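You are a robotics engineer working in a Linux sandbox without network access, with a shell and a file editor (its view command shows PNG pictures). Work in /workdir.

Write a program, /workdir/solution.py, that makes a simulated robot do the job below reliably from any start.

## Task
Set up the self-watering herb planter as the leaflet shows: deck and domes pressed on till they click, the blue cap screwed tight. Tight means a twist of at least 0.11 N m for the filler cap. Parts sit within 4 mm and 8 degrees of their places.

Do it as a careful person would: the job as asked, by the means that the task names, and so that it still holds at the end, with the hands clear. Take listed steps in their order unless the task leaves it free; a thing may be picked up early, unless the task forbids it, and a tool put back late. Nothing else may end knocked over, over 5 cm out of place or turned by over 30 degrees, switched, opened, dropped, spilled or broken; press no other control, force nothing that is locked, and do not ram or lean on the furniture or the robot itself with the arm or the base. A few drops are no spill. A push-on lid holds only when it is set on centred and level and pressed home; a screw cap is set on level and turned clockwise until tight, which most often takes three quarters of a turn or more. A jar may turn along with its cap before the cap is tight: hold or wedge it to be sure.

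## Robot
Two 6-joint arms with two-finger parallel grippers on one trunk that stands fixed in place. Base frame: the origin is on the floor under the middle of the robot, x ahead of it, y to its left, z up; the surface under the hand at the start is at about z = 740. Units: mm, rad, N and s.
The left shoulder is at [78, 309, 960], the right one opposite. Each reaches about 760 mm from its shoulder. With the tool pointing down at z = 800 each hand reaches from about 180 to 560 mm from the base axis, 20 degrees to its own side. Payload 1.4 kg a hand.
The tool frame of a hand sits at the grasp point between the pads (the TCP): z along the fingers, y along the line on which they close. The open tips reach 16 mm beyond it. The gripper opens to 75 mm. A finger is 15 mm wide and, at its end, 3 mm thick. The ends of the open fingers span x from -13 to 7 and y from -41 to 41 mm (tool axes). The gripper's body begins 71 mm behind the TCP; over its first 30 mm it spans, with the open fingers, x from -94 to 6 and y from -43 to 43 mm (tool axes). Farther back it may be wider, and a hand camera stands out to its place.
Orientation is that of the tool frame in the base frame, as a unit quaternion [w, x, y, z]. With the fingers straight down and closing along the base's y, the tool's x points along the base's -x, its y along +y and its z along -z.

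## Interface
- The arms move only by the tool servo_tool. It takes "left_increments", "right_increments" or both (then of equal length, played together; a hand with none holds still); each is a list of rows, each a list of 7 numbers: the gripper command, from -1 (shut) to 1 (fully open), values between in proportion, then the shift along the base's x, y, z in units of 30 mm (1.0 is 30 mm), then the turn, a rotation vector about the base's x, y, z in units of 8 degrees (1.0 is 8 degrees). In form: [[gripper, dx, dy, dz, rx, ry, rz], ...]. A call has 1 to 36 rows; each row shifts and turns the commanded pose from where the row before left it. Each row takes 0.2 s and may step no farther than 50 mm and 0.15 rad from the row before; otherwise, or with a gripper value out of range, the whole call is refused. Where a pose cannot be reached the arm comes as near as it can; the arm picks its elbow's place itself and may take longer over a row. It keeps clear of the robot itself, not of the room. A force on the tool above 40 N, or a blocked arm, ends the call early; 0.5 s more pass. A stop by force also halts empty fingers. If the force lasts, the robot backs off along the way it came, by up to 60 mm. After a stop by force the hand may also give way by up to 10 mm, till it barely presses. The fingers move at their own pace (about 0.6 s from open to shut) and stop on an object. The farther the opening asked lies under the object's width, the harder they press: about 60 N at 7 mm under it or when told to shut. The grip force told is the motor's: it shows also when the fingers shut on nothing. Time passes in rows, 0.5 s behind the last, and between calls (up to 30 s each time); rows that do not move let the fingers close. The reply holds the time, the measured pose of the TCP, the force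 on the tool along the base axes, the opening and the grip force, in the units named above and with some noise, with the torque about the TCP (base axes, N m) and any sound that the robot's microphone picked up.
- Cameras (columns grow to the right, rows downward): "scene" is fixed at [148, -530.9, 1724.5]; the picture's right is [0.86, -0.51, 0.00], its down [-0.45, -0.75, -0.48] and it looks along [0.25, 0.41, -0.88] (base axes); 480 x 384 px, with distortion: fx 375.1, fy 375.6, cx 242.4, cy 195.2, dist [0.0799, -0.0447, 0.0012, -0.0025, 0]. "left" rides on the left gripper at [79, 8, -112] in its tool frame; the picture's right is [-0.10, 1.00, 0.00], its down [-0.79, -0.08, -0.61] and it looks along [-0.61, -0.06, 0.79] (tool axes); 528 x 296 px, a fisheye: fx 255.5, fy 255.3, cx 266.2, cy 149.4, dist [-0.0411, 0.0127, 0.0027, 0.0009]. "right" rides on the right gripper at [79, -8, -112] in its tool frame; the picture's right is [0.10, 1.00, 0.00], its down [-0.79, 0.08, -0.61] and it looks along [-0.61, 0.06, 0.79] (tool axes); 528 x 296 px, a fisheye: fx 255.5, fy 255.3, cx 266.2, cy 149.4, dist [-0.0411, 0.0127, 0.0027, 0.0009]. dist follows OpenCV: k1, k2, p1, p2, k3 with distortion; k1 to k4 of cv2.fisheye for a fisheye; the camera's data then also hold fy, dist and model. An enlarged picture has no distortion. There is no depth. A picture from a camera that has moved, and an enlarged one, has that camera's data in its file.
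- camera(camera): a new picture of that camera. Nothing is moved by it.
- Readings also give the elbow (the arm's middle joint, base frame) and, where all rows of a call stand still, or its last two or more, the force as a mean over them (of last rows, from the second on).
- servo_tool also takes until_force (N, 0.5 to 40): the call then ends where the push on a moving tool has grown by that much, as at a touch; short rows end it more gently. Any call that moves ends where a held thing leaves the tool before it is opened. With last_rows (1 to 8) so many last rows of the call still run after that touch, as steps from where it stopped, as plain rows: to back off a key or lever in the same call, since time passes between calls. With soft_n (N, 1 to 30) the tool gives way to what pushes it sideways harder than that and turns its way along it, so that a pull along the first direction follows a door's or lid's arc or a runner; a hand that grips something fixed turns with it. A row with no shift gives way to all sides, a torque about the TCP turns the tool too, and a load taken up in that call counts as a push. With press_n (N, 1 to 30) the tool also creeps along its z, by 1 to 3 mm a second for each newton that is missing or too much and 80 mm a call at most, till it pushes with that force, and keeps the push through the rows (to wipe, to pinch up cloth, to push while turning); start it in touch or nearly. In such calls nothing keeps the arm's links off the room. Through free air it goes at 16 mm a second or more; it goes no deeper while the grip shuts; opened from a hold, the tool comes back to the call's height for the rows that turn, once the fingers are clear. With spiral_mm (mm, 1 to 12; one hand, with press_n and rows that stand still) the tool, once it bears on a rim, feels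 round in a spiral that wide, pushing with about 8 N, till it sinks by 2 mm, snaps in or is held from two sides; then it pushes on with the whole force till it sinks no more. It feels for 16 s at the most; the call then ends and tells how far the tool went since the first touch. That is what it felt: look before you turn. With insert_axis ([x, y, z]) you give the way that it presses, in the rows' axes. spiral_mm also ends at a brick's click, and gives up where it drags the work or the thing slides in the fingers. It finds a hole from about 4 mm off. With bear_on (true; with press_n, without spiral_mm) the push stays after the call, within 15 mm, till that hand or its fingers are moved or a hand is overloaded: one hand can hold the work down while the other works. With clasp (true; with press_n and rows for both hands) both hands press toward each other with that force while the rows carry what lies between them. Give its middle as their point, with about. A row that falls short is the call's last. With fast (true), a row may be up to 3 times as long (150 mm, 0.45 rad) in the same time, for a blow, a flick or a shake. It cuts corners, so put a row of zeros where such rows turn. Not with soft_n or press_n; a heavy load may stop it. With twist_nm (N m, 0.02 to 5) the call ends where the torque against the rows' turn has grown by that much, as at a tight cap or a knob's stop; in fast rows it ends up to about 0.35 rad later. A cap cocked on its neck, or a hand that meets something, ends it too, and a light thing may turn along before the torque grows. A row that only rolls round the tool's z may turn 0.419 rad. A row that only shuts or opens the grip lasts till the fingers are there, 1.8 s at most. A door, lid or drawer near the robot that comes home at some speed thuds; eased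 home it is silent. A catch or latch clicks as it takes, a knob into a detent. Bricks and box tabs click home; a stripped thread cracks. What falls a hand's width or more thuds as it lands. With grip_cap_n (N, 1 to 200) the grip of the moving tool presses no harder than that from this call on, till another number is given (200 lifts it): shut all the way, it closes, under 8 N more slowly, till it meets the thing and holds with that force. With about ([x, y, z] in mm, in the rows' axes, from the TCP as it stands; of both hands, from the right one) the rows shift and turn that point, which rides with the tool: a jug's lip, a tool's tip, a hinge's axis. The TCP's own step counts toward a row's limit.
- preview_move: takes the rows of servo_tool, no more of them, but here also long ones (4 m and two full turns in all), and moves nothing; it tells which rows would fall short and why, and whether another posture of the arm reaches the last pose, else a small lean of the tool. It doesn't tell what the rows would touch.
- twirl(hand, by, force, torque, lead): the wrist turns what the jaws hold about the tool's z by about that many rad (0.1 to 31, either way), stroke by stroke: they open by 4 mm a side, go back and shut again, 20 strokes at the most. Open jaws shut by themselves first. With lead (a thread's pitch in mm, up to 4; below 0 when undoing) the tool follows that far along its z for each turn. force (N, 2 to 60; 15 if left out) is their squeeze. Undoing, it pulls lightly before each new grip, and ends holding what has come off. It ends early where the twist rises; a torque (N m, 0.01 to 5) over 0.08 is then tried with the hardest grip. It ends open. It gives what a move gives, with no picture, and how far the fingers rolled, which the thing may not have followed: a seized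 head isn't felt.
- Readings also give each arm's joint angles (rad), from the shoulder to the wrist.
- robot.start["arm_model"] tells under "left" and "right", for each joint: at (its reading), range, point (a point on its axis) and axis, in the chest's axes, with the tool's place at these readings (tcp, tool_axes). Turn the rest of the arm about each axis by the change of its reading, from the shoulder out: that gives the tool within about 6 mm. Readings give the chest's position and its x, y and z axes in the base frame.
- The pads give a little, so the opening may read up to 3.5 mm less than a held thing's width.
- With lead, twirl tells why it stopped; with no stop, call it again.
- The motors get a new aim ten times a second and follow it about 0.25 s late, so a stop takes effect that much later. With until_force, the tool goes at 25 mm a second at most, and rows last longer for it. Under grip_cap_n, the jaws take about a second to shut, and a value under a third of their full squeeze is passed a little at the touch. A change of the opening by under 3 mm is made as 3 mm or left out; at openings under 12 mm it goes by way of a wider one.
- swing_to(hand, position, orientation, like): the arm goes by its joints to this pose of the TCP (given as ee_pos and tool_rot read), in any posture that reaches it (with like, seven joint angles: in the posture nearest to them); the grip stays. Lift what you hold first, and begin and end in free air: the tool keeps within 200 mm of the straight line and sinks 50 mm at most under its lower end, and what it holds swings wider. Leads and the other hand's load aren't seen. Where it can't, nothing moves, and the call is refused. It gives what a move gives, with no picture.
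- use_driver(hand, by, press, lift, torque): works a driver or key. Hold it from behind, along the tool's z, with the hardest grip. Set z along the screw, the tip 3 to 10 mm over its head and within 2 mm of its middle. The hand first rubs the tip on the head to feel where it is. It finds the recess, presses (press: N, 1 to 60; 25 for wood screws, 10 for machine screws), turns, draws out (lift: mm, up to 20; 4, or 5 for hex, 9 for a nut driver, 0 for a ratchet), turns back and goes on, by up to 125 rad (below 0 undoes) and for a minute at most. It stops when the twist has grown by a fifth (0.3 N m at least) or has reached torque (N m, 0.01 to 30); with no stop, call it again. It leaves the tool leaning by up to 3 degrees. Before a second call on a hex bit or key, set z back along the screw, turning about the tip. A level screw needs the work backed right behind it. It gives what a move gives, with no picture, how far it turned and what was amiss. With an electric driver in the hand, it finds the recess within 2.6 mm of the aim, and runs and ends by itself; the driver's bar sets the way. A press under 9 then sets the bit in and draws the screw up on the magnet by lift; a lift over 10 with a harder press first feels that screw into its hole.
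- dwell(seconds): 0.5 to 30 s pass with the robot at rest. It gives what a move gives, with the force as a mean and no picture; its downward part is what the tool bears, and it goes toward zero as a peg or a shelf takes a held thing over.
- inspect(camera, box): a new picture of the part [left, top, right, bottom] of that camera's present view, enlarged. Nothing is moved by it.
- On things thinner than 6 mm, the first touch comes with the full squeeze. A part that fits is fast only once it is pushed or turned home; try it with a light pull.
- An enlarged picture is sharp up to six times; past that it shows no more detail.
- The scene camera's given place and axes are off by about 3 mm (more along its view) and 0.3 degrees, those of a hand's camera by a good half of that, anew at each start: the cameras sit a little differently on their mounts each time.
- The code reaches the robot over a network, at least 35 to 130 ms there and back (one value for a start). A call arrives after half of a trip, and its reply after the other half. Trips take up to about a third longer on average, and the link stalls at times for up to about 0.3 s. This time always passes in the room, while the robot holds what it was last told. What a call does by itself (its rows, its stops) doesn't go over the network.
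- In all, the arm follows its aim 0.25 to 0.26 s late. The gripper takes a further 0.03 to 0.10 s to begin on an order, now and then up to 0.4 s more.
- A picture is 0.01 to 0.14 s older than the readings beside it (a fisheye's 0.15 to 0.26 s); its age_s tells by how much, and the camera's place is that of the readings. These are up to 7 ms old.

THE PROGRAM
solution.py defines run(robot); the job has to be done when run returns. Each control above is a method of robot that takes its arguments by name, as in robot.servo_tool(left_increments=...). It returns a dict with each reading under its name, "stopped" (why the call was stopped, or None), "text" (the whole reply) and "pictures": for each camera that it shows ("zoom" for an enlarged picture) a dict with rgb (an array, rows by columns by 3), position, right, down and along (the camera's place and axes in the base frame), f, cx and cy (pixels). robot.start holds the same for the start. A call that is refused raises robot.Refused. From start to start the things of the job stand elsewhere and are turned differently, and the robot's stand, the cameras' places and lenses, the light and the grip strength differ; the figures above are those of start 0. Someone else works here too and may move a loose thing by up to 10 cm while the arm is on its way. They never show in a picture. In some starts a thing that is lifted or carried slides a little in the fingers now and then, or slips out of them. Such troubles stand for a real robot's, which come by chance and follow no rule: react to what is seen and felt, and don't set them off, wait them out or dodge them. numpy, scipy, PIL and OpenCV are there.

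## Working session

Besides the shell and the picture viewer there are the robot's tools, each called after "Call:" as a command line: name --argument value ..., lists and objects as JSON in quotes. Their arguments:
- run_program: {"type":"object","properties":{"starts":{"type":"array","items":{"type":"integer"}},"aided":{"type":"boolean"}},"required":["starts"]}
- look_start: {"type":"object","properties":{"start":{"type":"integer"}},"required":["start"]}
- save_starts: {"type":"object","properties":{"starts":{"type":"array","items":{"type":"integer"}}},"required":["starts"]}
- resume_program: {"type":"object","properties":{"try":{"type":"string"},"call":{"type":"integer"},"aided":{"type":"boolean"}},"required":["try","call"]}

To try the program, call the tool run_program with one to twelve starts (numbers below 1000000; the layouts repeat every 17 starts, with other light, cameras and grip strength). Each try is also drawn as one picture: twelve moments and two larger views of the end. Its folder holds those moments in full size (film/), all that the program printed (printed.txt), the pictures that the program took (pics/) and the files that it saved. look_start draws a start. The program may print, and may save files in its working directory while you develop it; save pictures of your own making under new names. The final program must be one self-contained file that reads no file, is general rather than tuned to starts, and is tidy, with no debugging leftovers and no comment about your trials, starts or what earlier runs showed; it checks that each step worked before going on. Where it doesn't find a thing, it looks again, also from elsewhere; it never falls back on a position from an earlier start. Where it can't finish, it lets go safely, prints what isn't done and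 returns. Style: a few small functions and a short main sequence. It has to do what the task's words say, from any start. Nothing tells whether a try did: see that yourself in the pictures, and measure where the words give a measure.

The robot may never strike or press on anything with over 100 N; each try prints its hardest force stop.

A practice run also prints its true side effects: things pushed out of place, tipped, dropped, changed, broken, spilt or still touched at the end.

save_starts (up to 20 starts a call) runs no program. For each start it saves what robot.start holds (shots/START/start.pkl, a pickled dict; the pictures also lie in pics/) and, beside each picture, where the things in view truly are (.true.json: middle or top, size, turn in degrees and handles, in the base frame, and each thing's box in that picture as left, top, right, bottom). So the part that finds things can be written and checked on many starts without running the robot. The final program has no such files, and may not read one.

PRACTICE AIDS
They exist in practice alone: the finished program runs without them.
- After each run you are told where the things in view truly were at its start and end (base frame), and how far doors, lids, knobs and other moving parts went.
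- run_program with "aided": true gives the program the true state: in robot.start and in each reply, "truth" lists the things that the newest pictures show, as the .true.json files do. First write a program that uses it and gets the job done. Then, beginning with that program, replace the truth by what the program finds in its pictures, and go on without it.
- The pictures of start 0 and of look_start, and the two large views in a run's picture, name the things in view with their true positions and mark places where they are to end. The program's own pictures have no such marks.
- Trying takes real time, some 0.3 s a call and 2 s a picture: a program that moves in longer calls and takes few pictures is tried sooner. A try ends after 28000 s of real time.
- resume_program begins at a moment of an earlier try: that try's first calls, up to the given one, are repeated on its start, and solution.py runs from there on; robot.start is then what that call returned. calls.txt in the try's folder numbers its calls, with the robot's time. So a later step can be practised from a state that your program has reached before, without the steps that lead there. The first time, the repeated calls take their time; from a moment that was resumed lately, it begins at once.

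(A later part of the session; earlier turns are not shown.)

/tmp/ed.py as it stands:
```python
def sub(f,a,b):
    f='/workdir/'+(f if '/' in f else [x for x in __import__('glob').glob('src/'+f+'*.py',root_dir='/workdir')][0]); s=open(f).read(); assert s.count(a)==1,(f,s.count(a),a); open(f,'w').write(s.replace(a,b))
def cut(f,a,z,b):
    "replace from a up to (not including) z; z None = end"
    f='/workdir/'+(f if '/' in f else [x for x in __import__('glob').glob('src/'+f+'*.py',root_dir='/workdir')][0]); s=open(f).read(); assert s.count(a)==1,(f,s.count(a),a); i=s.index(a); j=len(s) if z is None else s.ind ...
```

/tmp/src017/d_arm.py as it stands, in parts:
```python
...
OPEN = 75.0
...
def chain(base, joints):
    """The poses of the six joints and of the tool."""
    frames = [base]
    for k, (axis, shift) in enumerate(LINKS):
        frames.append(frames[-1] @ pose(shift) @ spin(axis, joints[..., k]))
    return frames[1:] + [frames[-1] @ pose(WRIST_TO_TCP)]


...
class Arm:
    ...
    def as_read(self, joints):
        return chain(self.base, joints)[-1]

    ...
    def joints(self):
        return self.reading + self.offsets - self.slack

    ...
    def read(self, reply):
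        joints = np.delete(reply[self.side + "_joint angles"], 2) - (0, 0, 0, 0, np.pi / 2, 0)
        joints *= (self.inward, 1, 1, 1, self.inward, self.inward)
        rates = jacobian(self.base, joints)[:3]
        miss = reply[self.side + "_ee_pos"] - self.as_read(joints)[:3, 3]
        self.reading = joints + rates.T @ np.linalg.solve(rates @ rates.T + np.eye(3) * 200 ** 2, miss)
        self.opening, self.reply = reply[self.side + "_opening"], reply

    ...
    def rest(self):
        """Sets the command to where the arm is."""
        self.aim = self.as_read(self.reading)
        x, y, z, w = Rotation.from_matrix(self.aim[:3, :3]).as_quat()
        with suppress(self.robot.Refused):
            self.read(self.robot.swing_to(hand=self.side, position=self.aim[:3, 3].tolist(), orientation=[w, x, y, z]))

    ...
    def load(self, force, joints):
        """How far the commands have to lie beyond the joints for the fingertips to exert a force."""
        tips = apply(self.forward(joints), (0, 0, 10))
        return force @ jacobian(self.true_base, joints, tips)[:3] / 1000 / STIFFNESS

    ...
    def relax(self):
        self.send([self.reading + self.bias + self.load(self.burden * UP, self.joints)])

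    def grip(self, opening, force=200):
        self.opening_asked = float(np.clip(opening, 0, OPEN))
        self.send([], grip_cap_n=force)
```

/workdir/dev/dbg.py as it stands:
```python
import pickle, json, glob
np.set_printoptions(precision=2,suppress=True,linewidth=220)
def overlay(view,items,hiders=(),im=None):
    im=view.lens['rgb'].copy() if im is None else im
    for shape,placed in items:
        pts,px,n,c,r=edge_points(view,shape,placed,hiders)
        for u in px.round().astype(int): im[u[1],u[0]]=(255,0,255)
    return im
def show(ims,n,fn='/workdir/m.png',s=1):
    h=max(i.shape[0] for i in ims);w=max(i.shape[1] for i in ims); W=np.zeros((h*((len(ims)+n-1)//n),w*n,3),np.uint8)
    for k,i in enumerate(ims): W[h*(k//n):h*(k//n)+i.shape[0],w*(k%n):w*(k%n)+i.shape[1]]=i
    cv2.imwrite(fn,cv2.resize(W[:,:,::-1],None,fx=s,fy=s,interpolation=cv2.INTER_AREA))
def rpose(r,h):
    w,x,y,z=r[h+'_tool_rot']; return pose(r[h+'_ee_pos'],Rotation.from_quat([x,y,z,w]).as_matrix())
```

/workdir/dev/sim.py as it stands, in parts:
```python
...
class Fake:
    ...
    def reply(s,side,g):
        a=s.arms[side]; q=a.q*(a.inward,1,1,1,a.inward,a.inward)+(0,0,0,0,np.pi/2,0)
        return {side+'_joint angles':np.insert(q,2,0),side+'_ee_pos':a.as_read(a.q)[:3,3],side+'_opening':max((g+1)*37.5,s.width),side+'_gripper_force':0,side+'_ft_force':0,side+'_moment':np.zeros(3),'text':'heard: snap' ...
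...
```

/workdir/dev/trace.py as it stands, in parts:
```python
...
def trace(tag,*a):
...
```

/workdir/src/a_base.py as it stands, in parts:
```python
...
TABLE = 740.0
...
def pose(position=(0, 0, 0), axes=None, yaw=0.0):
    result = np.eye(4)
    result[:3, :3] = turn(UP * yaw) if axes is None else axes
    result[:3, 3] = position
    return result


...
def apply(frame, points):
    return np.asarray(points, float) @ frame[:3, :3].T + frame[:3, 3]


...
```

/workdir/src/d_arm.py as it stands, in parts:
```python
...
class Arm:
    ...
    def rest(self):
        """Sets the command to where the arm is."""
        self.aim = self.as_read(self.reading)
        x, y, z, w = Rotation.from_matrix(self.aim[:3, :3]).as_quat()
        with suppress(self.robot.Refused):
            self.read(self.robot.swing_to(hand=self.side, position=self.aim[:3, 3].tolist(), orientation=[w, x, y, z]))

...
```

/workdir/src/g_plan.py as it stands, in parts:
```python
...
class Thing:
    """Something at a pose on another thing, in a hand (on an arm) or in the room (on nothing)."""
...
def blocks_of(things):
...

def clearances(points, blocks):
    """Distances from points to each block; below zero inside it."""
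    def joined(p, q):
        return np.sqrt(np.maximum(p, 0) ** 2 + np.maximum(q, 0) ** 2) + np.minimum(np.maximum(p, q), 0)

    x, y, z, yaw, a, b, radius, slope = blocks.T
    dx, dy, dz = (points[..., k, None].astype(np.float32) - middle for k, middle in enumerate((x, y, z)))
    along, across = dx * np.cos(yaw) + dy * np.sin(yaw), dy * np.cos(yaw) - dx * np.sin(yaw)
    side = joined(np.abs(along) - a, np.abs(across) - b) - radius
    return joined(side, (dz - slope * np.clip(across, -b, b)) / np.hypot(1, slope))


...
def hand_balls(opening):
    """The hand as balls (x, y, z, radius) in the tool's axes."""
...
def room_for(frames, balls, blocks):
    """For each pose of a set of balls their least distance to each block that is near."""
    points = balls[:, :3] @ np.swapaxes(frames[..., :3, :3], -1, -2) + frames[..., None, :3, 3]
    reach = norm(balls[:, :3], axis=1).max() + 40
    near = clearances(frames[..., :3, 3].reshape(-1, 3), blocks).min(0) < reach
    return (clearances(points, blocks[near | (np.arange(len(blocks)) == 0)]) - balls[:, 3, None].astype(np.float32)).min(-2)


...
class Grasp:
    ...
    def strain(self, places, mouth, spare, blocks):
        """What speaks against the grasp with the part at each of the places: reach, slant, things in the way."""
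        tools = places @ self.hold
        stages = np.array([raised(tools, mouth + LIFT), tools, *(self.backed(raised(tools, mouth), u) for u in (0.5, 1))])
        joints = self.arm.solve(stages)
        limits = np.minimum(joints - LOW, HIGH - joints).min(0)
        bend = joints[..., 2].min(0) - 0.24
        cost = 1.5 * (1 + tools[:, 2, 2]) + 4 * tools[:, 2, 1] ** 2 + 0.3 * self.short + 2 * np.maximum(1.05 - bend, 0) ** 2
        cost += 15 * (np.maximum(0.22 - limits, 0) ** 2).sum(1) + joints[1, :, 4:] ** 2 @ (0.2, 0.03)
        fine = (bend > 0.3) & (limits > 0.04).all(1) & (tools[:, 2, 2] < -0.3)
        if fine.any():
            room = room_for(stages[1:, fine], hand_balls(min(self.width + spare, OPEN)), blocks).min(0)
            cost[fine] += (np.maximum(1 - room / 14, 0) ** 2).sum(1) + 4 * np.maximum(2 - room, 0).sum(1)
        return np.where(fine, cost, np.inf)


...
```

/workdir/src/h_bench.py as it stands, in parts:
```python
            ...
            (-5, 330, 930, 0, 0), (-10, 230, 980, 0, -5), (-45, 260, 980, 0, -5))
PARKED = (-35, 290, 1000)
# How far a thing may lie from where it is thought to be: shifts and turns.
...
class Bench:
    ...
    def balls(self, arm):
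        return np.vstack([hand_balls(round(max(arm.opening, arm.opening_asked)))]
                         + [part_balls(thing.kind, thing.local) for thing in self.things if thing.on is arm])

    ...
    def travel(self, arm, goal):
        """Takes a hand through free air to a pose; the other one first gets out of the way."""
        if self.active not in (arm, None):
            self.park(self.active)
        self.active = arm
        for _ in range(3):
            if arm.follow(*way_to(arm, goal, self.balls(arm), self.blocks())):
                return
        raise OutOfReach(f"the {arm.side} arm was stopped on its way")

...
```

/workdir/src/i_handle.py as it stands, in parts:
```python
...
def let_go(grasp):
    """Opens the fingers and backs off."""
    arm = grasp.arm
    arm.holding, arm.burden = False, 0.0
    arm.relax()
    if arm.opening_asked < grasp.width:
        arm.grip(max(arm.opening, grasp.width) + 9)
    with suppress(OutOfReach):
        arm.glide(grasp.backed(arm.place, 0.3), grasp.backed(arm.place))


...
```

View /workdir/m.png

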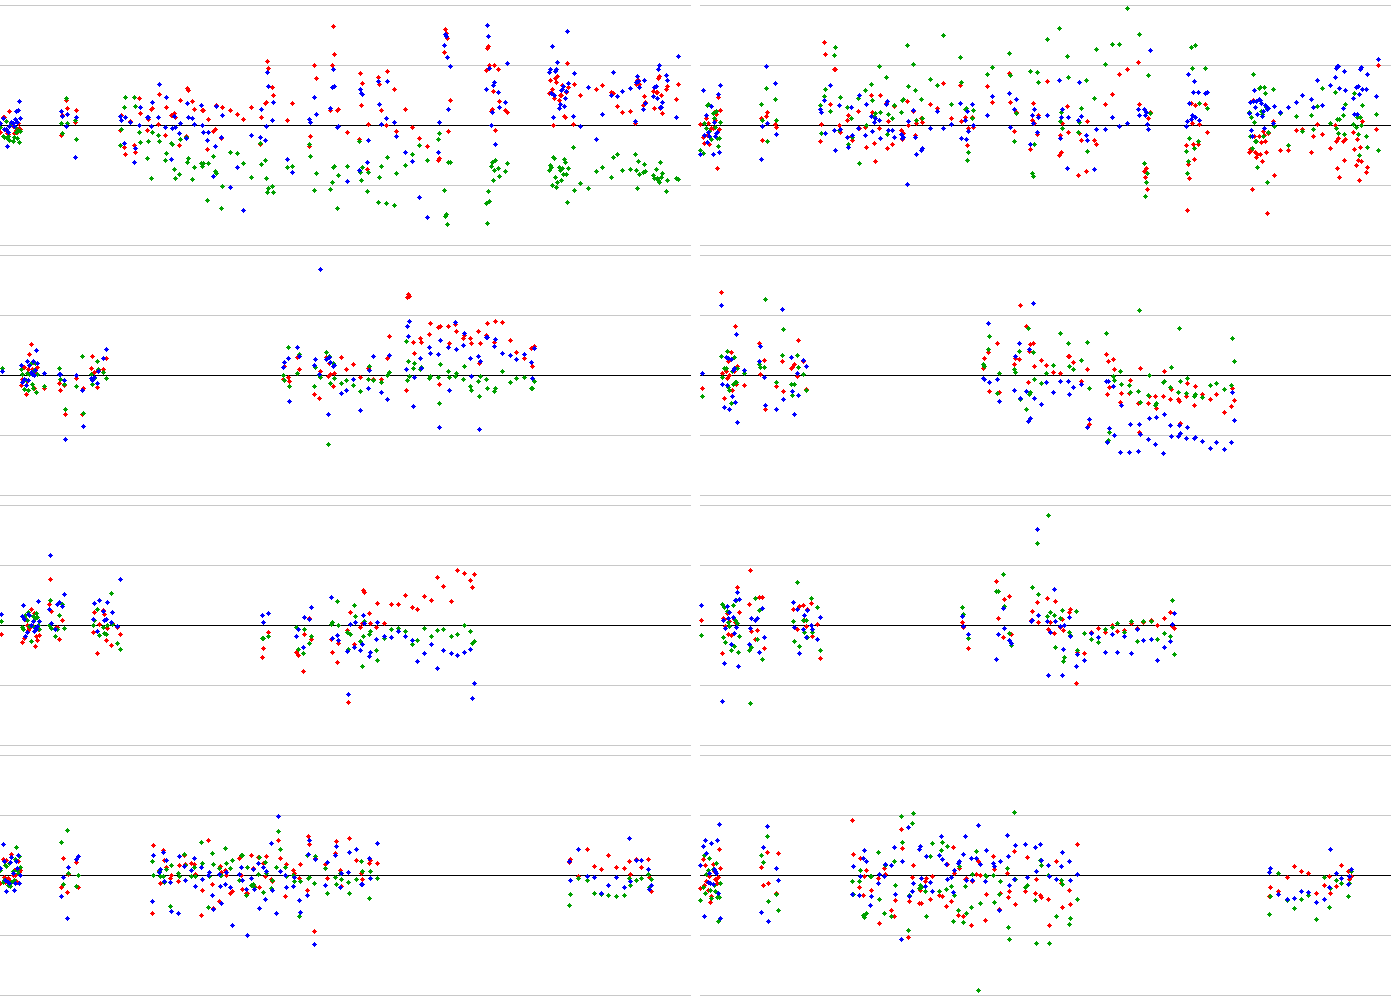

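```bash
cd /workdir && sed -n 108,150p runs/018_start67/log.txt | cut -c1-260; sed -n 184,240p runs/018_start67/calls.txt | tr '\n' ';'; cat dev/off.py; grep -h "robot's body" runs/01[5678]*/log.txt | wc -l; grep -l "robot's body" runs/01*/log.txt
```

```text
  left [-0.1  0.6 -0.7] 0.39
##### deck call 175 t 318 cpu 26
== deck [381.4 -24.2 740. ] left 28 20.8 to [561.9 -34.  798.9] 1.91
      ~40 deck 0.95 [ 2.2 -2.  -0.1 -0.  -0.   0.3]
      ~41 deck 0.95 [ 0. -0. -0. -0.  0.  0.]
spot deck [-2.1 -2.1 -0.1 -0.   0.   0.3]
      ~42 deck 0.97 [ 1.  -0.3  0.2  0.4  0.  -0.3]
  at 0 [-7.7  6.1 17.6]
      ~43 deck 0.95 [ 0.  -0.   0.1  0.2  0.  -0.1]
  at 1 [-6.1  8.9 18.3]
      ~44 deck 0.96 [-0.7  0.5  0.  -0.   0.1  0.1]
  at 2 [-4.  11.  19.3]
== deck [379.5 -26.6 740.2] left 28 20.8 to [561.9 -34.  798.9] 2.21
      ~45 deck 0.96 [-0.5  0.2 -0.2 -0.4 -0.1  0.2]
      ~46 deck 0.96 [-0. -0. -0. -0.  0. -0.]
spot deck [ 0.2  0.5 -0.2 -0.1  0.4  0.2]
   > left left hand out of reach, approached as far as the arm can: row 5 (row 5: the arm would meet the robot's body; short by 4.0 mm and 0.0 rad)
      ~47 deck 0.97 [-0.3 -0.5 -0.4  0.   0.2 -0.1]
  at 0 [ 4.3  2.3 31.9]
      ~48 deck 0.95 [ 0.3  1.1  0.4  0.4 -0.1  0. ]
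  at 1 [-11.   12.7  18.3]
   > left left hand out of reach, approached as far as the arm can: row 8 (row 8: the arm would meet the robot's body; short by 8.0 mm and 0.017 rad)
      ~49 deck 0.96 [ 1.  -2.  -0.5 -0.3  0.  -0.2]
  at 2 [-5.  10.1 23.3]
== deck [378.3 -27.2 739.5] left 28 20.8 to [561.9 -34.  798.9] 2.51
      ~50 deck 0.98 [-0.8  0.7  0.5 -0.1 -0.1  0.2]
      ~51 deck 0.95 [ 0.6  0.4  0.2  0.1 -0.1  0.1]
spot deck [ 1.1  0.2  0.7 -0.2 -0.   0.3]
   > left left hand out of reach, approached as far as the arm can: row 4 (row 4: the arm would meet the robot's body; short by 7.0 mm and 0.0 rad)
      ~52 deck 0.95 [-1.1 -0.5 -0.5 -0.1  0.1 -0.1]
  at 0 [-0.7 -2.5 35.6]
      ~53 deck 0.94 [ 0.3  1.1  0.2  0.3 -0.   0. ]
  at 1 [-10.1  11.   17.7]
      ~54 deck 0.96 [0.  0.1 0.1 0.1 0.  0. ]
  at 2 [-9.8 13.2 17.8]
== deck [380.1 -26.3 740. ] right 20 20.8 to [406.4 -24.2 740. ] 2.93
REACH
== deck [380.1 -26.3 740. ] left 28 20.8 to [561.9 -34.  798.9] 2.55
      ~55 deck 0.97 [ 0.1 -0.7 -0.3 -0.4 -0.1 -0. ]
      ~56 deck 0.97 [-0. -0. -0. -0. -0.  0.]
spot deck [-0.8 -0.1 -0.3 -0.1  0.4 -0. ]
   > left left hand out of reach, approached as far as the arm can: row 4 (row 4: the arm would meet the robot's body; short by 4.0 mm and 0.0 rad)
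      ~57 deck 0.94 [-0.5 -0.3 -0.3 -0.1  0.1 -0.1]
184 339.3 s servo_tool;185 339.4 s camera;186 340.2 s servo_tool;187 343.0 s servo_tool;188 345.7 s servo_tool;189 345.7 s camera;190 345.9 s camera;191 347.6 s servo_tool;192 348.4 s swing_to;193 348.4 s camera;194 351.4 s servo_tool;195 351.4 s camera;196 353.7 s servo_tool;197 354.5 s swing_to;198 354.6 s camera;199 355.5 s servo_tool;200 358.3 s servo_tool;201 360.9 s servo_tool;202 361.0 s camera;203 361.2 s camera;204 362.7 s servo_tool;205 363.5 s swing_to;206 363.5 s camera;207 366.4 s servo_tool;208 366.4 s camera;209 369.8 s servo_tool;210 369.8 s camera;211 370.7 s servo_tool;212 373.5 s servo_tool;213 376.8 s servo_tool;214 376.9 s camera;215 377.1 s camera;216 378.6 s servo_tool;217 379.4 s swing_to;218 379.4 s camera;219 380.5 s servo_tool;220 381.3 s swing_to;221 381.3 s camera;222 382.2 s servo_tool;223 383.0 s swing_to;224 383.1 s camera;225 384.0 s servo_tool;226 386.8 s servo_tool;227 390.1 s servo_tool;228 390.2 s camera;229 390.4 s camera;230 393.3 s servo_tool;231 393.3 s camera;232 396.2 s servo_tool;233 396.3 s camera;234 399.2 s servo_tool;235 399.2 s camera;236 401.4 s servo_tool;237 402.4 s servo_tool;238 405.0 s servo_tool;239 407.6 s servo_tool;240 407.6 s camera;import sys,re,ast
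for f in sorted(__import__('glob').glob('/workdir/src/[a-y]*.py')): exec(compile(open(f).read(),f,'exec'))
exec(open('/workdir/dev/trace.py').read()); exec(open('/workdir/dev/dbg.py').read())
class FR:
    start=pickle.load(open('/workdir/shots/0/start.pkl','rb'))
KIND={'planter trough':'trough','planter deck':'deck','clay wick':'wick','plant cup':'cup','peat pellet':'pellet','seed dome':'dome','level float':'float','basil marker':'basil','mint marker':'mint','thyme marker':'thyme','filler cap':'cap'}
def truth(s):
    t=json.load(open(f'/workdir/shots/{s%17}/pics/000_scene.true.json'))['things']
    return [(KIND[x['name']],pose((*x['centre'][:2],x['foot_top_z'][0]),yaw=rad(x['yaw']))) for x in t]
def stream(f):
    with open(f,'rb') as h:
        while h.peek(1): yield pickle.load(h)
def views(run,s):
    arms={h:Arm(FR,h,[]) for h in HANDS}; out=[]; wood=None
    for t in (pickle.load(open(f'/workdir/runs/{run}_start{s}/trace.pkl','rb')) if int(run)<17 else [('view',*x) for x in stream(f'/workdir/runs/{run}_start{s}/views.pkl')]):
        if t[0]=='view':
            a=arms[t[1]]; a.mount=t[4]; v=View(t[5],wood); wood=v.wood; out.append((a,t[2]-t[3],v))
    return list(arms.values()),out
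S11=(0,19,3,22,7,26,10,28,32)
def caled(s,run='011'):
    arms,L=views(run,s); P,C=pickle.load(open(f'/tmp/cal{s}.pkl','rb'))
    for a,c in zip(arms,C): a.offsets,a.mount,a.true_base=c
    for a,q,v in L: v.camera=a.forward(q+a.offsets)@a.mount; v.hiders=own_fingers(a.mount,OPEN)
    return arms,[v for a,q,v in L],P
def sights(run,s):
    P=list(stream(f'/workdir/runs/{run}_start{s}/pics.pkl')); P=P[0] if int(run)<17 else P; out=[]; V={}
    def view(n):
        if n not in V:
            l,w,c=P[n]; V[n]=View(dict(l,rgb=cv2.imdecode(l['rgb'],1)),w,True); V[n].camera=c; V[n].n=n
        return V[n]
    class S:
        views=property(lambda self:[view(n) for n in self.ns])
        hiders=property(lambda self:[((FINGER_PIECES+[PALM] if k=='f' else SHAPES[k].covers)[i],f) for (k,i),f in self.h])
    for t in pickle.load(open(f'/workdir/runs/{run}_start{s}/trace.pkl','rb')):
        if t[0]=='sighted':
            o=S(); _,o.ns,o.kind,o.guess,o.seen,o.share,o.h,o.doubt,o.span,o.slide=t; o.n=o.ns[0]; out.append(o)
    return out
def loaded(s):
    P,L=pickle.load(open(f'/workdir/dev/cal/{s}.pkl','rb')); V=[]
    for l,w,c,m in L:
        v=View(dict(l,rgb=cv2.imdecode(l['rgb'],1)),w,True); v.camera=c; v.hiders=own_fingers(m,OPEN); V.append(v)
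    return P,V
S20=(0,19,3,22,7,26,10,28,32,34,35,36,37,38,40,42,43,44,48,49)
6
runs/018_start67/log.txt
```

```bash
cd /workdir && cat > /tmp/t.py <<'E'
import sys,pickle,numpy as np
sys.path.insert(0,'/workdir'); import solution as S
np.set_printoptions(precision=2,suppress=True,linewidth=220)
T=pickle.load(open('/workdir/runs/018_start67/trace.pkl','rb'))
st=pickle.load(open('/workdir/runs/018_start67/snap_deck.pkl','rb'))
for a in st['arms']: print(a['side'],a['offsets'],a['reading'])
base=S.pose((60,300,960))
for e in T:
    if e[0]=='sent': t=e[2]; q=e[3]
    if e[0]=='follow' and 318<t<385:
        f=S.chain(base,q); print(round(t),e[1],'goal',e[2][-1],'j',e[5],'tcp',f[-1][:3,3].round(),'wr',f[3][:3,3].round(),'el',f[2][:3,3].round())
E
python /tmp/t.py; ls runs/018_start67/film
```

```text
left [ 0.    0.01 -0.02 -0.07  0.04 -0.11] [ 0.6   0.24  1.48  1.43  0.   -0.01]
right [-0.03  0.02 -0.01 -0.05 -0.01 -0.01] [ 0.33  0.73  1.24  0.9  -0.03 -0.01]
325 right goal [-0.61  0.25  1.49  1.41 -0.   -0.  ] j [-0.61  0.26  1.48  1.41  0.    0.01] tcp [290. 145. 997.] wr [ 339.  114. 1235.] el [ 129.  254. 1216.]
330 left goal [-0.93  0.41  1.97  0.44 -0.36 -0.85] j [-0.93  0.41  1.97  0.44 -0.36 -0.85] tcp [302.  35. 824.] wr [ 259.   32. 1064.] el [ 133.  201. 1203.]
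333 left goal [-0.91  0.57  1.98  0.26 -0.35 -0.82] j [-0.9   0.54  1.95  0.34 -0.26 -0.79] tcp [305.  24. 785.] wr [ 276.   27. 1027.] el [ 155.  180. 1188.]
336 left goal [-0.91  0.57  1.98  0.25 -0.36 -0.82] j [-0.91  0.53  1.96  0.33 -0.26 -0.78] tcp [306.  22. 785.] wr [ 274.   27. 1028.] el [ 154.  180. 1189.]
339 left goal [-0.91  0.57  1.98  0.25 -0.36 -0.82] j [-0.91  0.53  1.96  0.31 -0.26 -0.79] tcp [307.  20. 787.] wr [ 273.   28. 1029.] el [ 153.  181. 1190.]
343 left goal [-0.94  0.37  1.94  0.51 -0.27 -0.81] j [-0.93  0.35  1.94  0.5  -0.26 -0.8 ] tcp [292.  24. 847.] wr [ 257.   34. 1089.] el [ 125.  212. 1209.]
346 left goal [-0.95  0.41  1.97  0.44 -0.37 -0.86] j [-0.95  0.41  1.98  0.42 -0.37 -0.86] tcp [300.  28. 824.] wr [ 253.   28. 1063.] el [ 131.  199. 1203.]
348 left goal [-0.9   0.57  1.98  0.26 -0.35 -0.82] j [-0.93  0.48  1.99  0.34 -0.37 -0.85] tcp [308.  30. 801.] wr [ 261.   29. 1040.] el [ 143.  188. 1196.]
351 left goal [-0.91  0.57  1.98  0.26 -0.36 -0.82] j [-0.91  0.54  1.95  0.34 -0.24 -0.81] tcp [303.  19. 784.] wr [ 275.   26. 1027.] el [ 155.  179. 1188.]
354 left goal [-0.91  0.57  1.98  0.25 -0.36 -0.82] j [-0.92  0.51  1.97  0.33 -0.28 -0.82] tcp [304.  21. 790.] wr [ 268.   28. 1032.] el [ 150.  183. 1191.]
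358 left goal [-0.95  0.36  1.94  0.52 -0.29 -0.85] j [-0.95  0.36  1.94  0.52 -0.29 -0.85] tcp [288.  26. 844.] wr [ 253.   30. 1086.] el [ 124.  210. 1208.]
361 left goal [-0.95  0.41  1.97  0.44 -0.37 -0.86] j [-0.95  0.43  1.97  0.43 -0.37 -0.86] tcp [299.  32. 817.] wr [ 255.   27. 1056.] el [ 135.  195. 1201.]
363 left goal [-0.91  0.57  1.98  0.26 -0.36 -0.82] j [-0.94  0.47  1.99  0.38 -0.38 -0.86] tcp [303.  34. 802.] wr [ 259.   27. 1042.] el [ 141.  189. 1196.]
366 left goal [-0.91  0.57  1.98  0.25 -0.35 -0.82] j [-0.9   0.54  1.95  0.34 -0.24 -0.81] tcp [303.  21. 784.] wr [ 275.   27. 1027.] el [ 155.  179. 1188.]
370 left goal [-0.91  0.57  1.98  0.25 -0.36 -0.82] j [-0.91  0.54  1.95  0.33 -0.24 -0.8 ] tcp [304.  19. 784.] wr [ 275.   26. 1027.] el [ 155.  179. 1188.]
374 left goal [-0.93  0.38  1.92  0.53 -0.24 -0.82] j [-0.94  0.39  1.93  0.52 -0.25 -0.83] tcp [285.  25. 836.] wr [ 259.   27. 1079.] el [ 130.  204. 1205.]
377 left goal [-0.95  0.41  1.97  0.44 -0.37 -0.86] j [-0.94  0.43  1.97  0.42 -0.37 -0.86] tcp [302.  30. 819.] wr [ 256.   28. 1058.] el [ 135.  196. 1201.]
379 left goal [-0.91  0.57  1.98  0.25 -0.35 -0.82] j [-0.94  0.48  1.98  0.37 -0.38 -0.86] tcp [306.  32. 801.] wr [ 261.   26. 1041.] el [ 143.  187. 1195.]
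380 left goal [-0.91  0.57  1.98  0.26 -0.35 -0.82] j [-0.94  0.48  1.98  0.37 -0.38 -0.86] tcp [306.  31. 801.] wr [ 261.   26. 1040.] el [ 143.  187. 1195.]
382 left goal [-0.91  0.57  1.98  0.25 -0.35 -0.82] j [-0.94  0.48  1.98  0.37 -0.38 -0.86] tcp [306.  31. 801.] wr [ 261.   26. 1040.] el [ 143.  187. 1195.]
00_0s.png
01_26s.png
02_44s.png
03_67s.png
04_96s.png
05_139s.png
06_171s.png
07_215s.png
08_267s.png
09_333s.png
10_390s.png
11_479s.png
```

View /workdir/runs/018_start67/film.png

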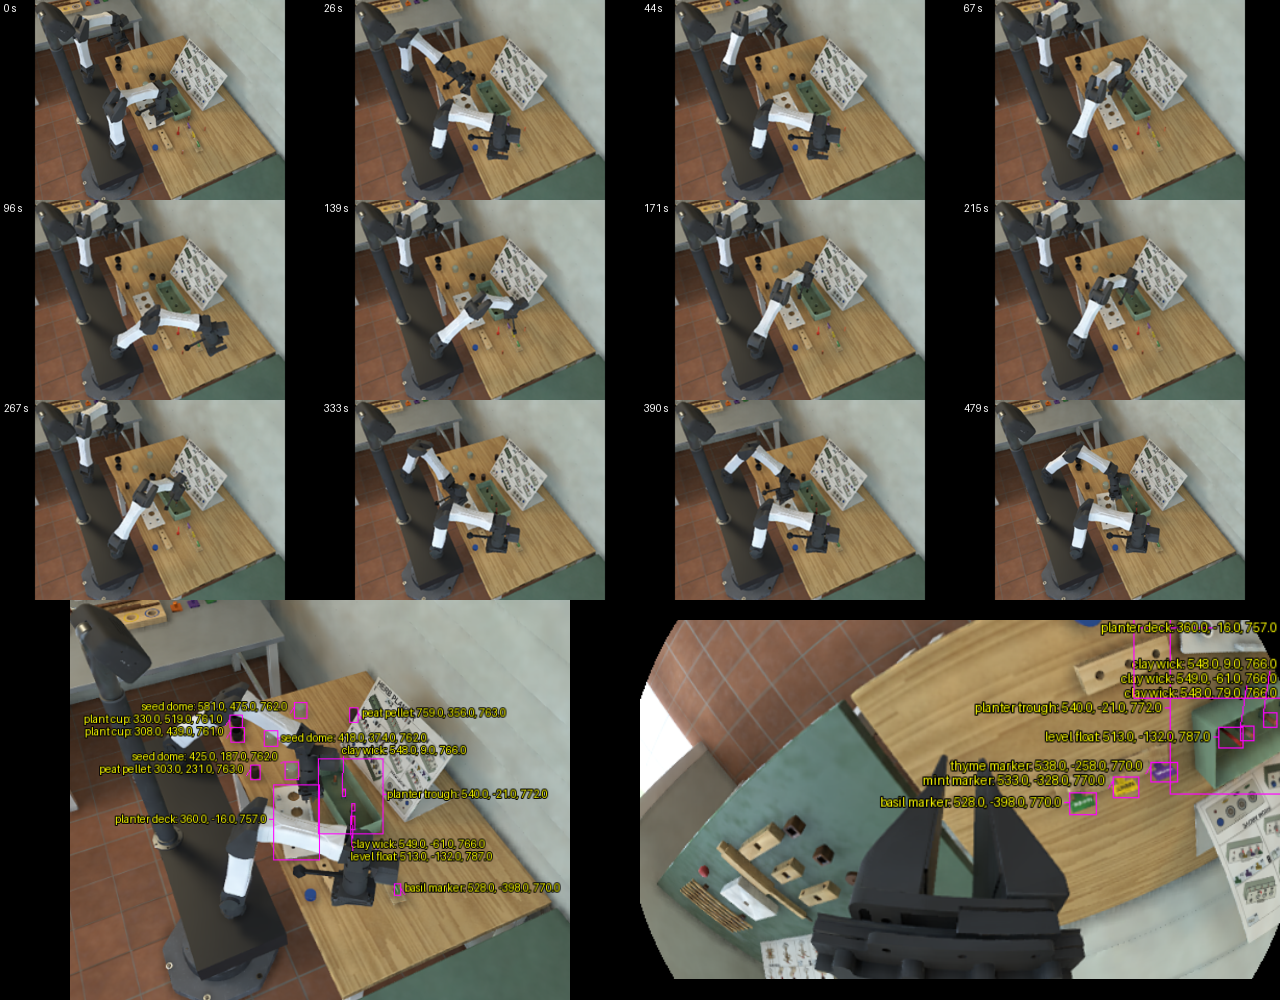

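```bash
cd /workdir && cat > /tmp/t.py <<'E'
import sys,pickle,numpy as np,glob
sys.path.insert(0,'/workdir'); import solution as S
np.set_printoptions(precision=2,suppress=True,linewidth=220)
B=S.blocks_of([S.Thing('room',S.pose((0,0,740)))])[1:]
for f in sorted(glob.glob('/workdir/runs/01[78]_start*/trace.pkl')):
    T=pickle.load(open(f,'rb')); R=[]
    for e in T:
        if e[0]=='sent':
            s=1 if e[1]=='right' else -1
            tool=S.chain(S.pose((60,-300*s,960)),e[3])[-1]; b=S.hand_balls(40)
            c=(S.clearances(S.apply(tool,b[:,:3]),B)-b[:,3,None]); R.append((round(float(c.min()),1),round(e[2]),int(c.min(1).argmin())))
    R.sort(); print(f[14:25],R[:(14 if '67' in f else 3)])
E
python /tmp/t.py
```

```text
017_start51 [(26.1, 278, 0), (26.2, 276, 0), (26.3, 280, 0)]
017_start52 [(3.1, 405, 0), (5.0, 408, 0), (5.1, 407, 0)]
017_start53 [(17.1, 402, 0), (17.2, 401, 0), (18.3, 405, 0)]
017_start54 [(5.5, 446, 0), (5.7, 445, 0), (7.6, 417, 0)]
017_start55 [(-0.8, 406, 0), (-0.7, 408, 0), (6.6, 477, 1)]
017_start56 [(20.1, 606, 0), (28.4, 612, 0), (28.5, 614, 0)]
017_start57 [(17.6, 357, 1), (18.3, 355, 1), (18.3, 360, 1)]
017_start58 [(5.6, 550, 1), (5.7, 552, 1), (5.9, 553, 1)]
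017_start59 [(10.4, 384, 1), (10.5, 384, 1), (11.7, 381, 1)]
017_start60 [(18.4, 791, 0), (18.6, 906, 1), (20.6, 910, 1)]
017_start61 [(46.0, 156, 1), (46.3, 162, 1), (46.4, 160, 1)]
017_start62 [(14.1, 352, 0), (14.3, 355, 0), (14.4, 354, 0)]
018_start63 [(9.7, 1161, 0), (16.9, 1176, 0), (17.0, 1173, 0)]
018_start64 [(23.1, 386, 0), (23.2, 386, 0), (23.6, 383, 0)]
018_start65 [(13.1, 313, 0), (13.2, 314, 0), (13.3, 372, 0)]
018_start66 [(26.7, 335, 0), (27.0, 333, 0), (27.5, 301, 0)]
018_start67 [(-4.1, 380, 0), (-4.1, 382, 0), (-4.1, 384, 0), (-4.0, 363, 0), (-4.0, 379, 0), (-3.7, 354, 0), (-3.6, 348, 0), (-3.1, 356, 0), (-2.4, 371, 0), (-2.3, 351, 0), (-1.9, 366, 0), (-1.9, 370, 0), (-1.3, 336, 0), (-1.2, 333, 0)]
018_start68 [(25.5, 265, 0), (27.0, 267, 0), (27.4, 269, 0)]
018_start71 [(0.3, 512, 0), (1.7, 514, 0), (2.4, 516, 0)]
018_start72 [(0.1, 599, 0), (0.1, 601, 0), (12.4, 845, 1)]
018_start74 [(17.4, 700, 1), (18.2, 371, 1), (18.3, 429, 0)]
018_start77 [(20.8, 347, 1), (21.2, 346, 1), (21.5, 343, 1)]
018_start78 [(26.9, 516, 0), (27.3, 519, 0), (27.5, 520, 0)]
018_start79 [(14.8, 351, 0), (15.2, 352, 0), (19.8, 230, 0)]
```

```bash
cd /workdir && cat > /tmp/e1.py <<'E'
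exec(open('/tmp/ed.py').read())
sub('h','PARKED = (-35, 290, 1000)','PARKED = (-35, 310, 990, 0, 12)')
sub('g','''            room = room_for(stages[1:, fine], hand_balls(min(self.width + spare, OPEN)), blocks).min(0)
''','''            balls, as_read = hand_balls(min(self.width + spare, OPEN)), self.arm.as_read(joints[1:, fine] - self.arm.offsets)
            room = np.hstack([room_for(stages[1:, fine], balls, blocks).min(0), room_for(as_read, balls[:8], ROBOT).min(0)])
''')
sub('g','''def clearances(points, blocks):''','''# The robot keeps its hands off its own body, going by its readings.
ROBOT = blocks_of([Thing("room", pose((0, 0, TABLE)))])[1:]


def clearances(points, blocks):''')
sub('h','''        self.active = arm
        for _ in range(3):''','''        self.active = arm
        arm.rest()
        for _ in range(3):''')
sub('d','''        """Sets the command to where the arm is."""''','''        """Sets the command to where the arm is, which also clears what the increments have drifted."""''')
sub('d','''            self.read(self.robot.swing_to(hand=self.side, position=self.aim[:3, 3].tolist(), orientation=[w, x, y, z]))''',
'''            self.read(self.robot.swing_to(hand=self.side, position=self.aim[:3, 3].tolist(), orientation=[w, x, y, z],
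                                          like=list(self.reply[self.side + "_joint angles"])))''')
sub('i','''    arm.relax()
    arm.grip(grasp.width + 20)
''','''    arm.relax()
    arm.grip(grasp.width + 20)
    arm.rest()
''')
E
python /tmp/e1.py; python dev/lg.py 018 66 deck | cut -c1-520
```

```text
 {stock behind pellet 0.6 2.1}
deck@327,4,740 L0 w20.8 >352,4,740 c2.48 a(2,0,1) g20.8 h#41(-1,1,1,0,0,0) D(0,0,1,0) L#42(0,-3,0,1)
deck@352,4,740 R10 w20.8 >497,-78,799 c1.45 a(2,0,1) g20.8 h#46(0,-1,0,1,0,0) O(0,2,25,1) N(-2,0,8,1) I(-1,0,3,1) R(-1,0,1,0) S(0,-1,1,0) L#51(0,0,0,0)
press@1,-1,76 R20 T(0,-1,-6) <heard: snap> b20
cup@580,132,740 L28 w40 >502,24,783 c1.77 a(2,-3,1) g38.2 h#57(-1,2,2,-2,0,1) O(4,2,36,1) I(0,0,24,1) D(-1,-1,-1,1) L#61(1,1,1,0)
cup@404,220,740 L35 w40 >504,-46,783 c1.94 a(3,-1,1) g36.1 ~65cu.25 h#66(-3,0,4,1,1,-1) O(1,1,33,1) I(-1,0,17,2) D(-1,-1,-1,2) L#70(1,1,1,0)
cup@324,380,740 L41 w40 >507,-115,784 c2.29 a(-1,0,1) g38.5 h#75(-1,2,1,-1,0,0) O(1,3,32,0) I(-1,0,17,2) D(0,-1,-2,2) L#79(1,0,1,0)
pellet@604,-40,740 R28 w32 >504,-45,800 c3.73 ~82pe.00 a(6,0,5) ~83pe.00 a(2,1,3) ~84pe.00 a(-4,1,-8)
pellet@606,-43,741 R35 w32 >504,-45,800 c3.34 ~85pe.00 {find pellet [605.7 -42.8 740.8]} ~86pe.00 ~87pe.00 ~88pe.38 ~90pe.44 {found pellet [605.8 -37.6 738. ] 1.01}
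pellet@606,-38,738 R28 w32 >504,-45,800 c3.67 ~92pe.33 {find pellet [605.8 -37.6 738. ]} ~93pe.07 {found pellet [568.3 358.6 754. ] 91.5} {TROUBLE set_pellets there is no way to bring the pellet to i}
dome@400,336,740 L35 w48 >504,-45,815 c1.74 a(4,1,0) g47.1 h#99(-1,1,2,0,-1,0) O(-1,3,24,0) N(3,0,18,1) I(-2,1,1,1) D(-1,0,-1,1) ~104cu.50 S(0,0,1,1) L#107(0,0,1,0)
press@-27,4,125 R20 T(0,0,-6) <heard: snap> b20
dome@580,388,740 L28 w48 >504,23,813 c2.21 a(-1,0,-1) g47.3 {way -1.7} h#113(1,1,0,0,0,0) O(-3,2,27,1) N(0,1,15,0) I(-1,0,1,1) D(0,0,-2,1) ~118cu.35 S(1,-1,1,1) L#121(0,0,1,0)
press@-102,4,124 L20 T(5,0,0) <heard: snap> b20
dome@436,448,740 L0 w48 >284,116,740 c2.38 a(2,2,2) g47.1 <stopped in row 11 (hand): the held thing the too> {DROPPED [285.6 114.9 786.2]} {find dome [284. 116. 740.]} ~126do.00 {found dome [429.7 301.  740. ] 1.19}
dome@430,301,740 L0 w48 >284,116,740 c2.38 a(4,1,0) g46.8 h#131(-1,1,0,0,-1,0) D(1,0,1,0) L#132(3,0,1,0)
dome@284,116,740 R20 w48 >506,-116,815 c1.72 a(-1,2,-1) g47.6 ~136do.36 h#137(5,0,10,1,0,0)
dome@497,-125,867 R20 w48 >504,-116,813 c1.13 h#139(0,0,0,0,0,0) O(-2,-1,27,0) N(-2,0,16,1) I(-1,0,2,2) D(-1,0,-1,2) ~144cu.30 S(0,0,1,1) L#147(0,0,1,0)
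press@42,4,124 R20 T(0,-2,-6) <heard: snap> b20
basil@560,-424,748 R28 w36 >451,23,810 c1.42 a(5,0,0) g35.1 h#153(-1,-1,1,0,-3,-1) O(2,-2,20,1) I(-1,1,6,2) D(-2,1,0,2) S(0,0,2,2) L#159(0,1,2,1)
thyme@520,-288,748 R20 w36 >452,-45,809 c1.21 a(6,-2,2) a(2,1,0) g35.1 h#165(-2,1,0,-2,-2,0) O(4,-2,21,0) I(-1,1,6,2) D(-1,2,0,2) S(0,0,2,2) L#171(1,0,1,1)
mint@540,-356,748 R20 w36 >452,-114,810 c1.21 a(4,-2,0) g35.4 h#176(-1,2,0,-2,-2,2) O(3,2,23,1) I(-1,1,4,1) D(-1,1,0,1) S(0,1,2,1) L#182(1,1,1,1)
cap@604,-212,740 R20 w35 >519,-185,818 c2.71 ~183ca.52 ~184ca.57 {find cap [ 604. -212.  740.]} ~185ca.56 {found cap [ 604.3 -212.3  741.1] 0.99}
cap@604,-212,741 R20 w35 >519,-185,818 c2.66 ~187ca.52 ~189ca.00 a(0,1,-1) g33.8 {way -15.9} h#191(1,0,-1,0,1,0) O(3,-3,13,2) I(2,1,0,0) S(1,0,0,0) L#197(2,1,0,1)
screw@520,-187,818 R20 a(0,1,0) g33.8 80/0.1/6.3 a(2,-1,1) g34.1 80/0.05/5.1 a(1,0,2) g34.3 80/0.09/3.8 a(1,-1,-1) g33.5 80/0.06/3.6 a(1,-2,1) g34.1 80/0.05/2.8 a(0,-1,0) g34.3 80/0.13/2.1 a(1,0,-2) g33.5 80/-0.03/1.9 a(-1,1,1) g34.3 80/0.04/0.7 a(1,-1,0) g34.3 79/0.14/-0.2 a(-1,-1,0) g34.3 79/0.25/-0.8 a(1,0,0) g33.8 79/0.27/-0.8 a(0,0,0) g33.8 79/0.24/-1.0 a(0,1,1) g33.8 <stopped in row 6 (hand): the torque grew by the > 8/inf/-0.8
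```

```bash
cd /workdir && grep "stock" runs/018_start66/log.txt; cat dev/sh3.py; python dev/sh3.py 018 4 330 66:53 66:54 66:55 66:62 66:82 66:86 66:93 66:94 66:95 66:108 66:109 66:110
```

```text
   stock thyme [ 520. -288.] 8.3
   stock dome [580. 388.] 7.4
   stock mint [ 540. -356.] 7.0
   stock pellet [560. 312.] 6.5
   stock pellet [464. 144.] 5.8
   stock cup [404. 220.] 5.6
   stock dome [400. 336.] 5.2
   stock dome [436. 448.] 4.9
   stock cap [ 604. -212.] 3.9
   stock basil [ 560. -424.] 3.7
   stock cup [580. 132.] 3.5
   stock cup [324. 380.] 3.0
   stock wick [ 468. -384.] 2.9
   stock float [ 424. -292.] 2.9
   stock wick [ 644. -408.] 2.8
   stock wick [ 396. -424.] 2.7
   stock pellet [604. -40.] 1.7
   stock behind pellet 0.6 2.1
# show as fitted; usage: sh3.py run cols size start:n ...
exec(open('/workdir/dev/off.py').read())
run,cols,size,*ns=sys.argv[1:]; C={}; ims=[]; size=int(size)
for item in ns:
    s,n=item.split(':'); n=int(n)
    if s not in C: C={s:sights(run,s)}
    L=[o for o in C[s] if o.n==n]; v=L[0].views[0]; k=size/v.size[1]; im=cv2.resize(v.lens['rgb'],None,fx=k,fy=k,interpolation=cv2.INTER_AREA if k<1 else cv2.INTER_CUBIC)
    print(item,*[f'{o.kind} {o.share:.2f}' for o in L])
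    for o in {o.kind:o for o in L}.values():
        for u in ((edge_points(v,SHAPES[o.kind],o.seen,o.hiders,7/k)[1]+.5)*k).astype(int): cv2.circle(im,tuple(map(int,u)),1,(255,0,255) if o.kind not in('wick','thyme') else (0,255,255),-1)
    ims.append(im[::-1,::-1])
rows=[np.hstack(ims[i:i+int(cols)]) for i in range(0,len(ims),int(cols))]; show(rows,1)
66:53 cup 1.00
66:54 cup 0.88
66:55 cup 0.91
66:62 cup 0.99
66:82 pellet 0.00
66:86 pellet 0.00
66:93 pellet 0.07
66:94 pellet 0.77
66:95 dome 0.97
66:108 planter 0.99
66:109 dome 0.83
66:110 dome 0.95
```

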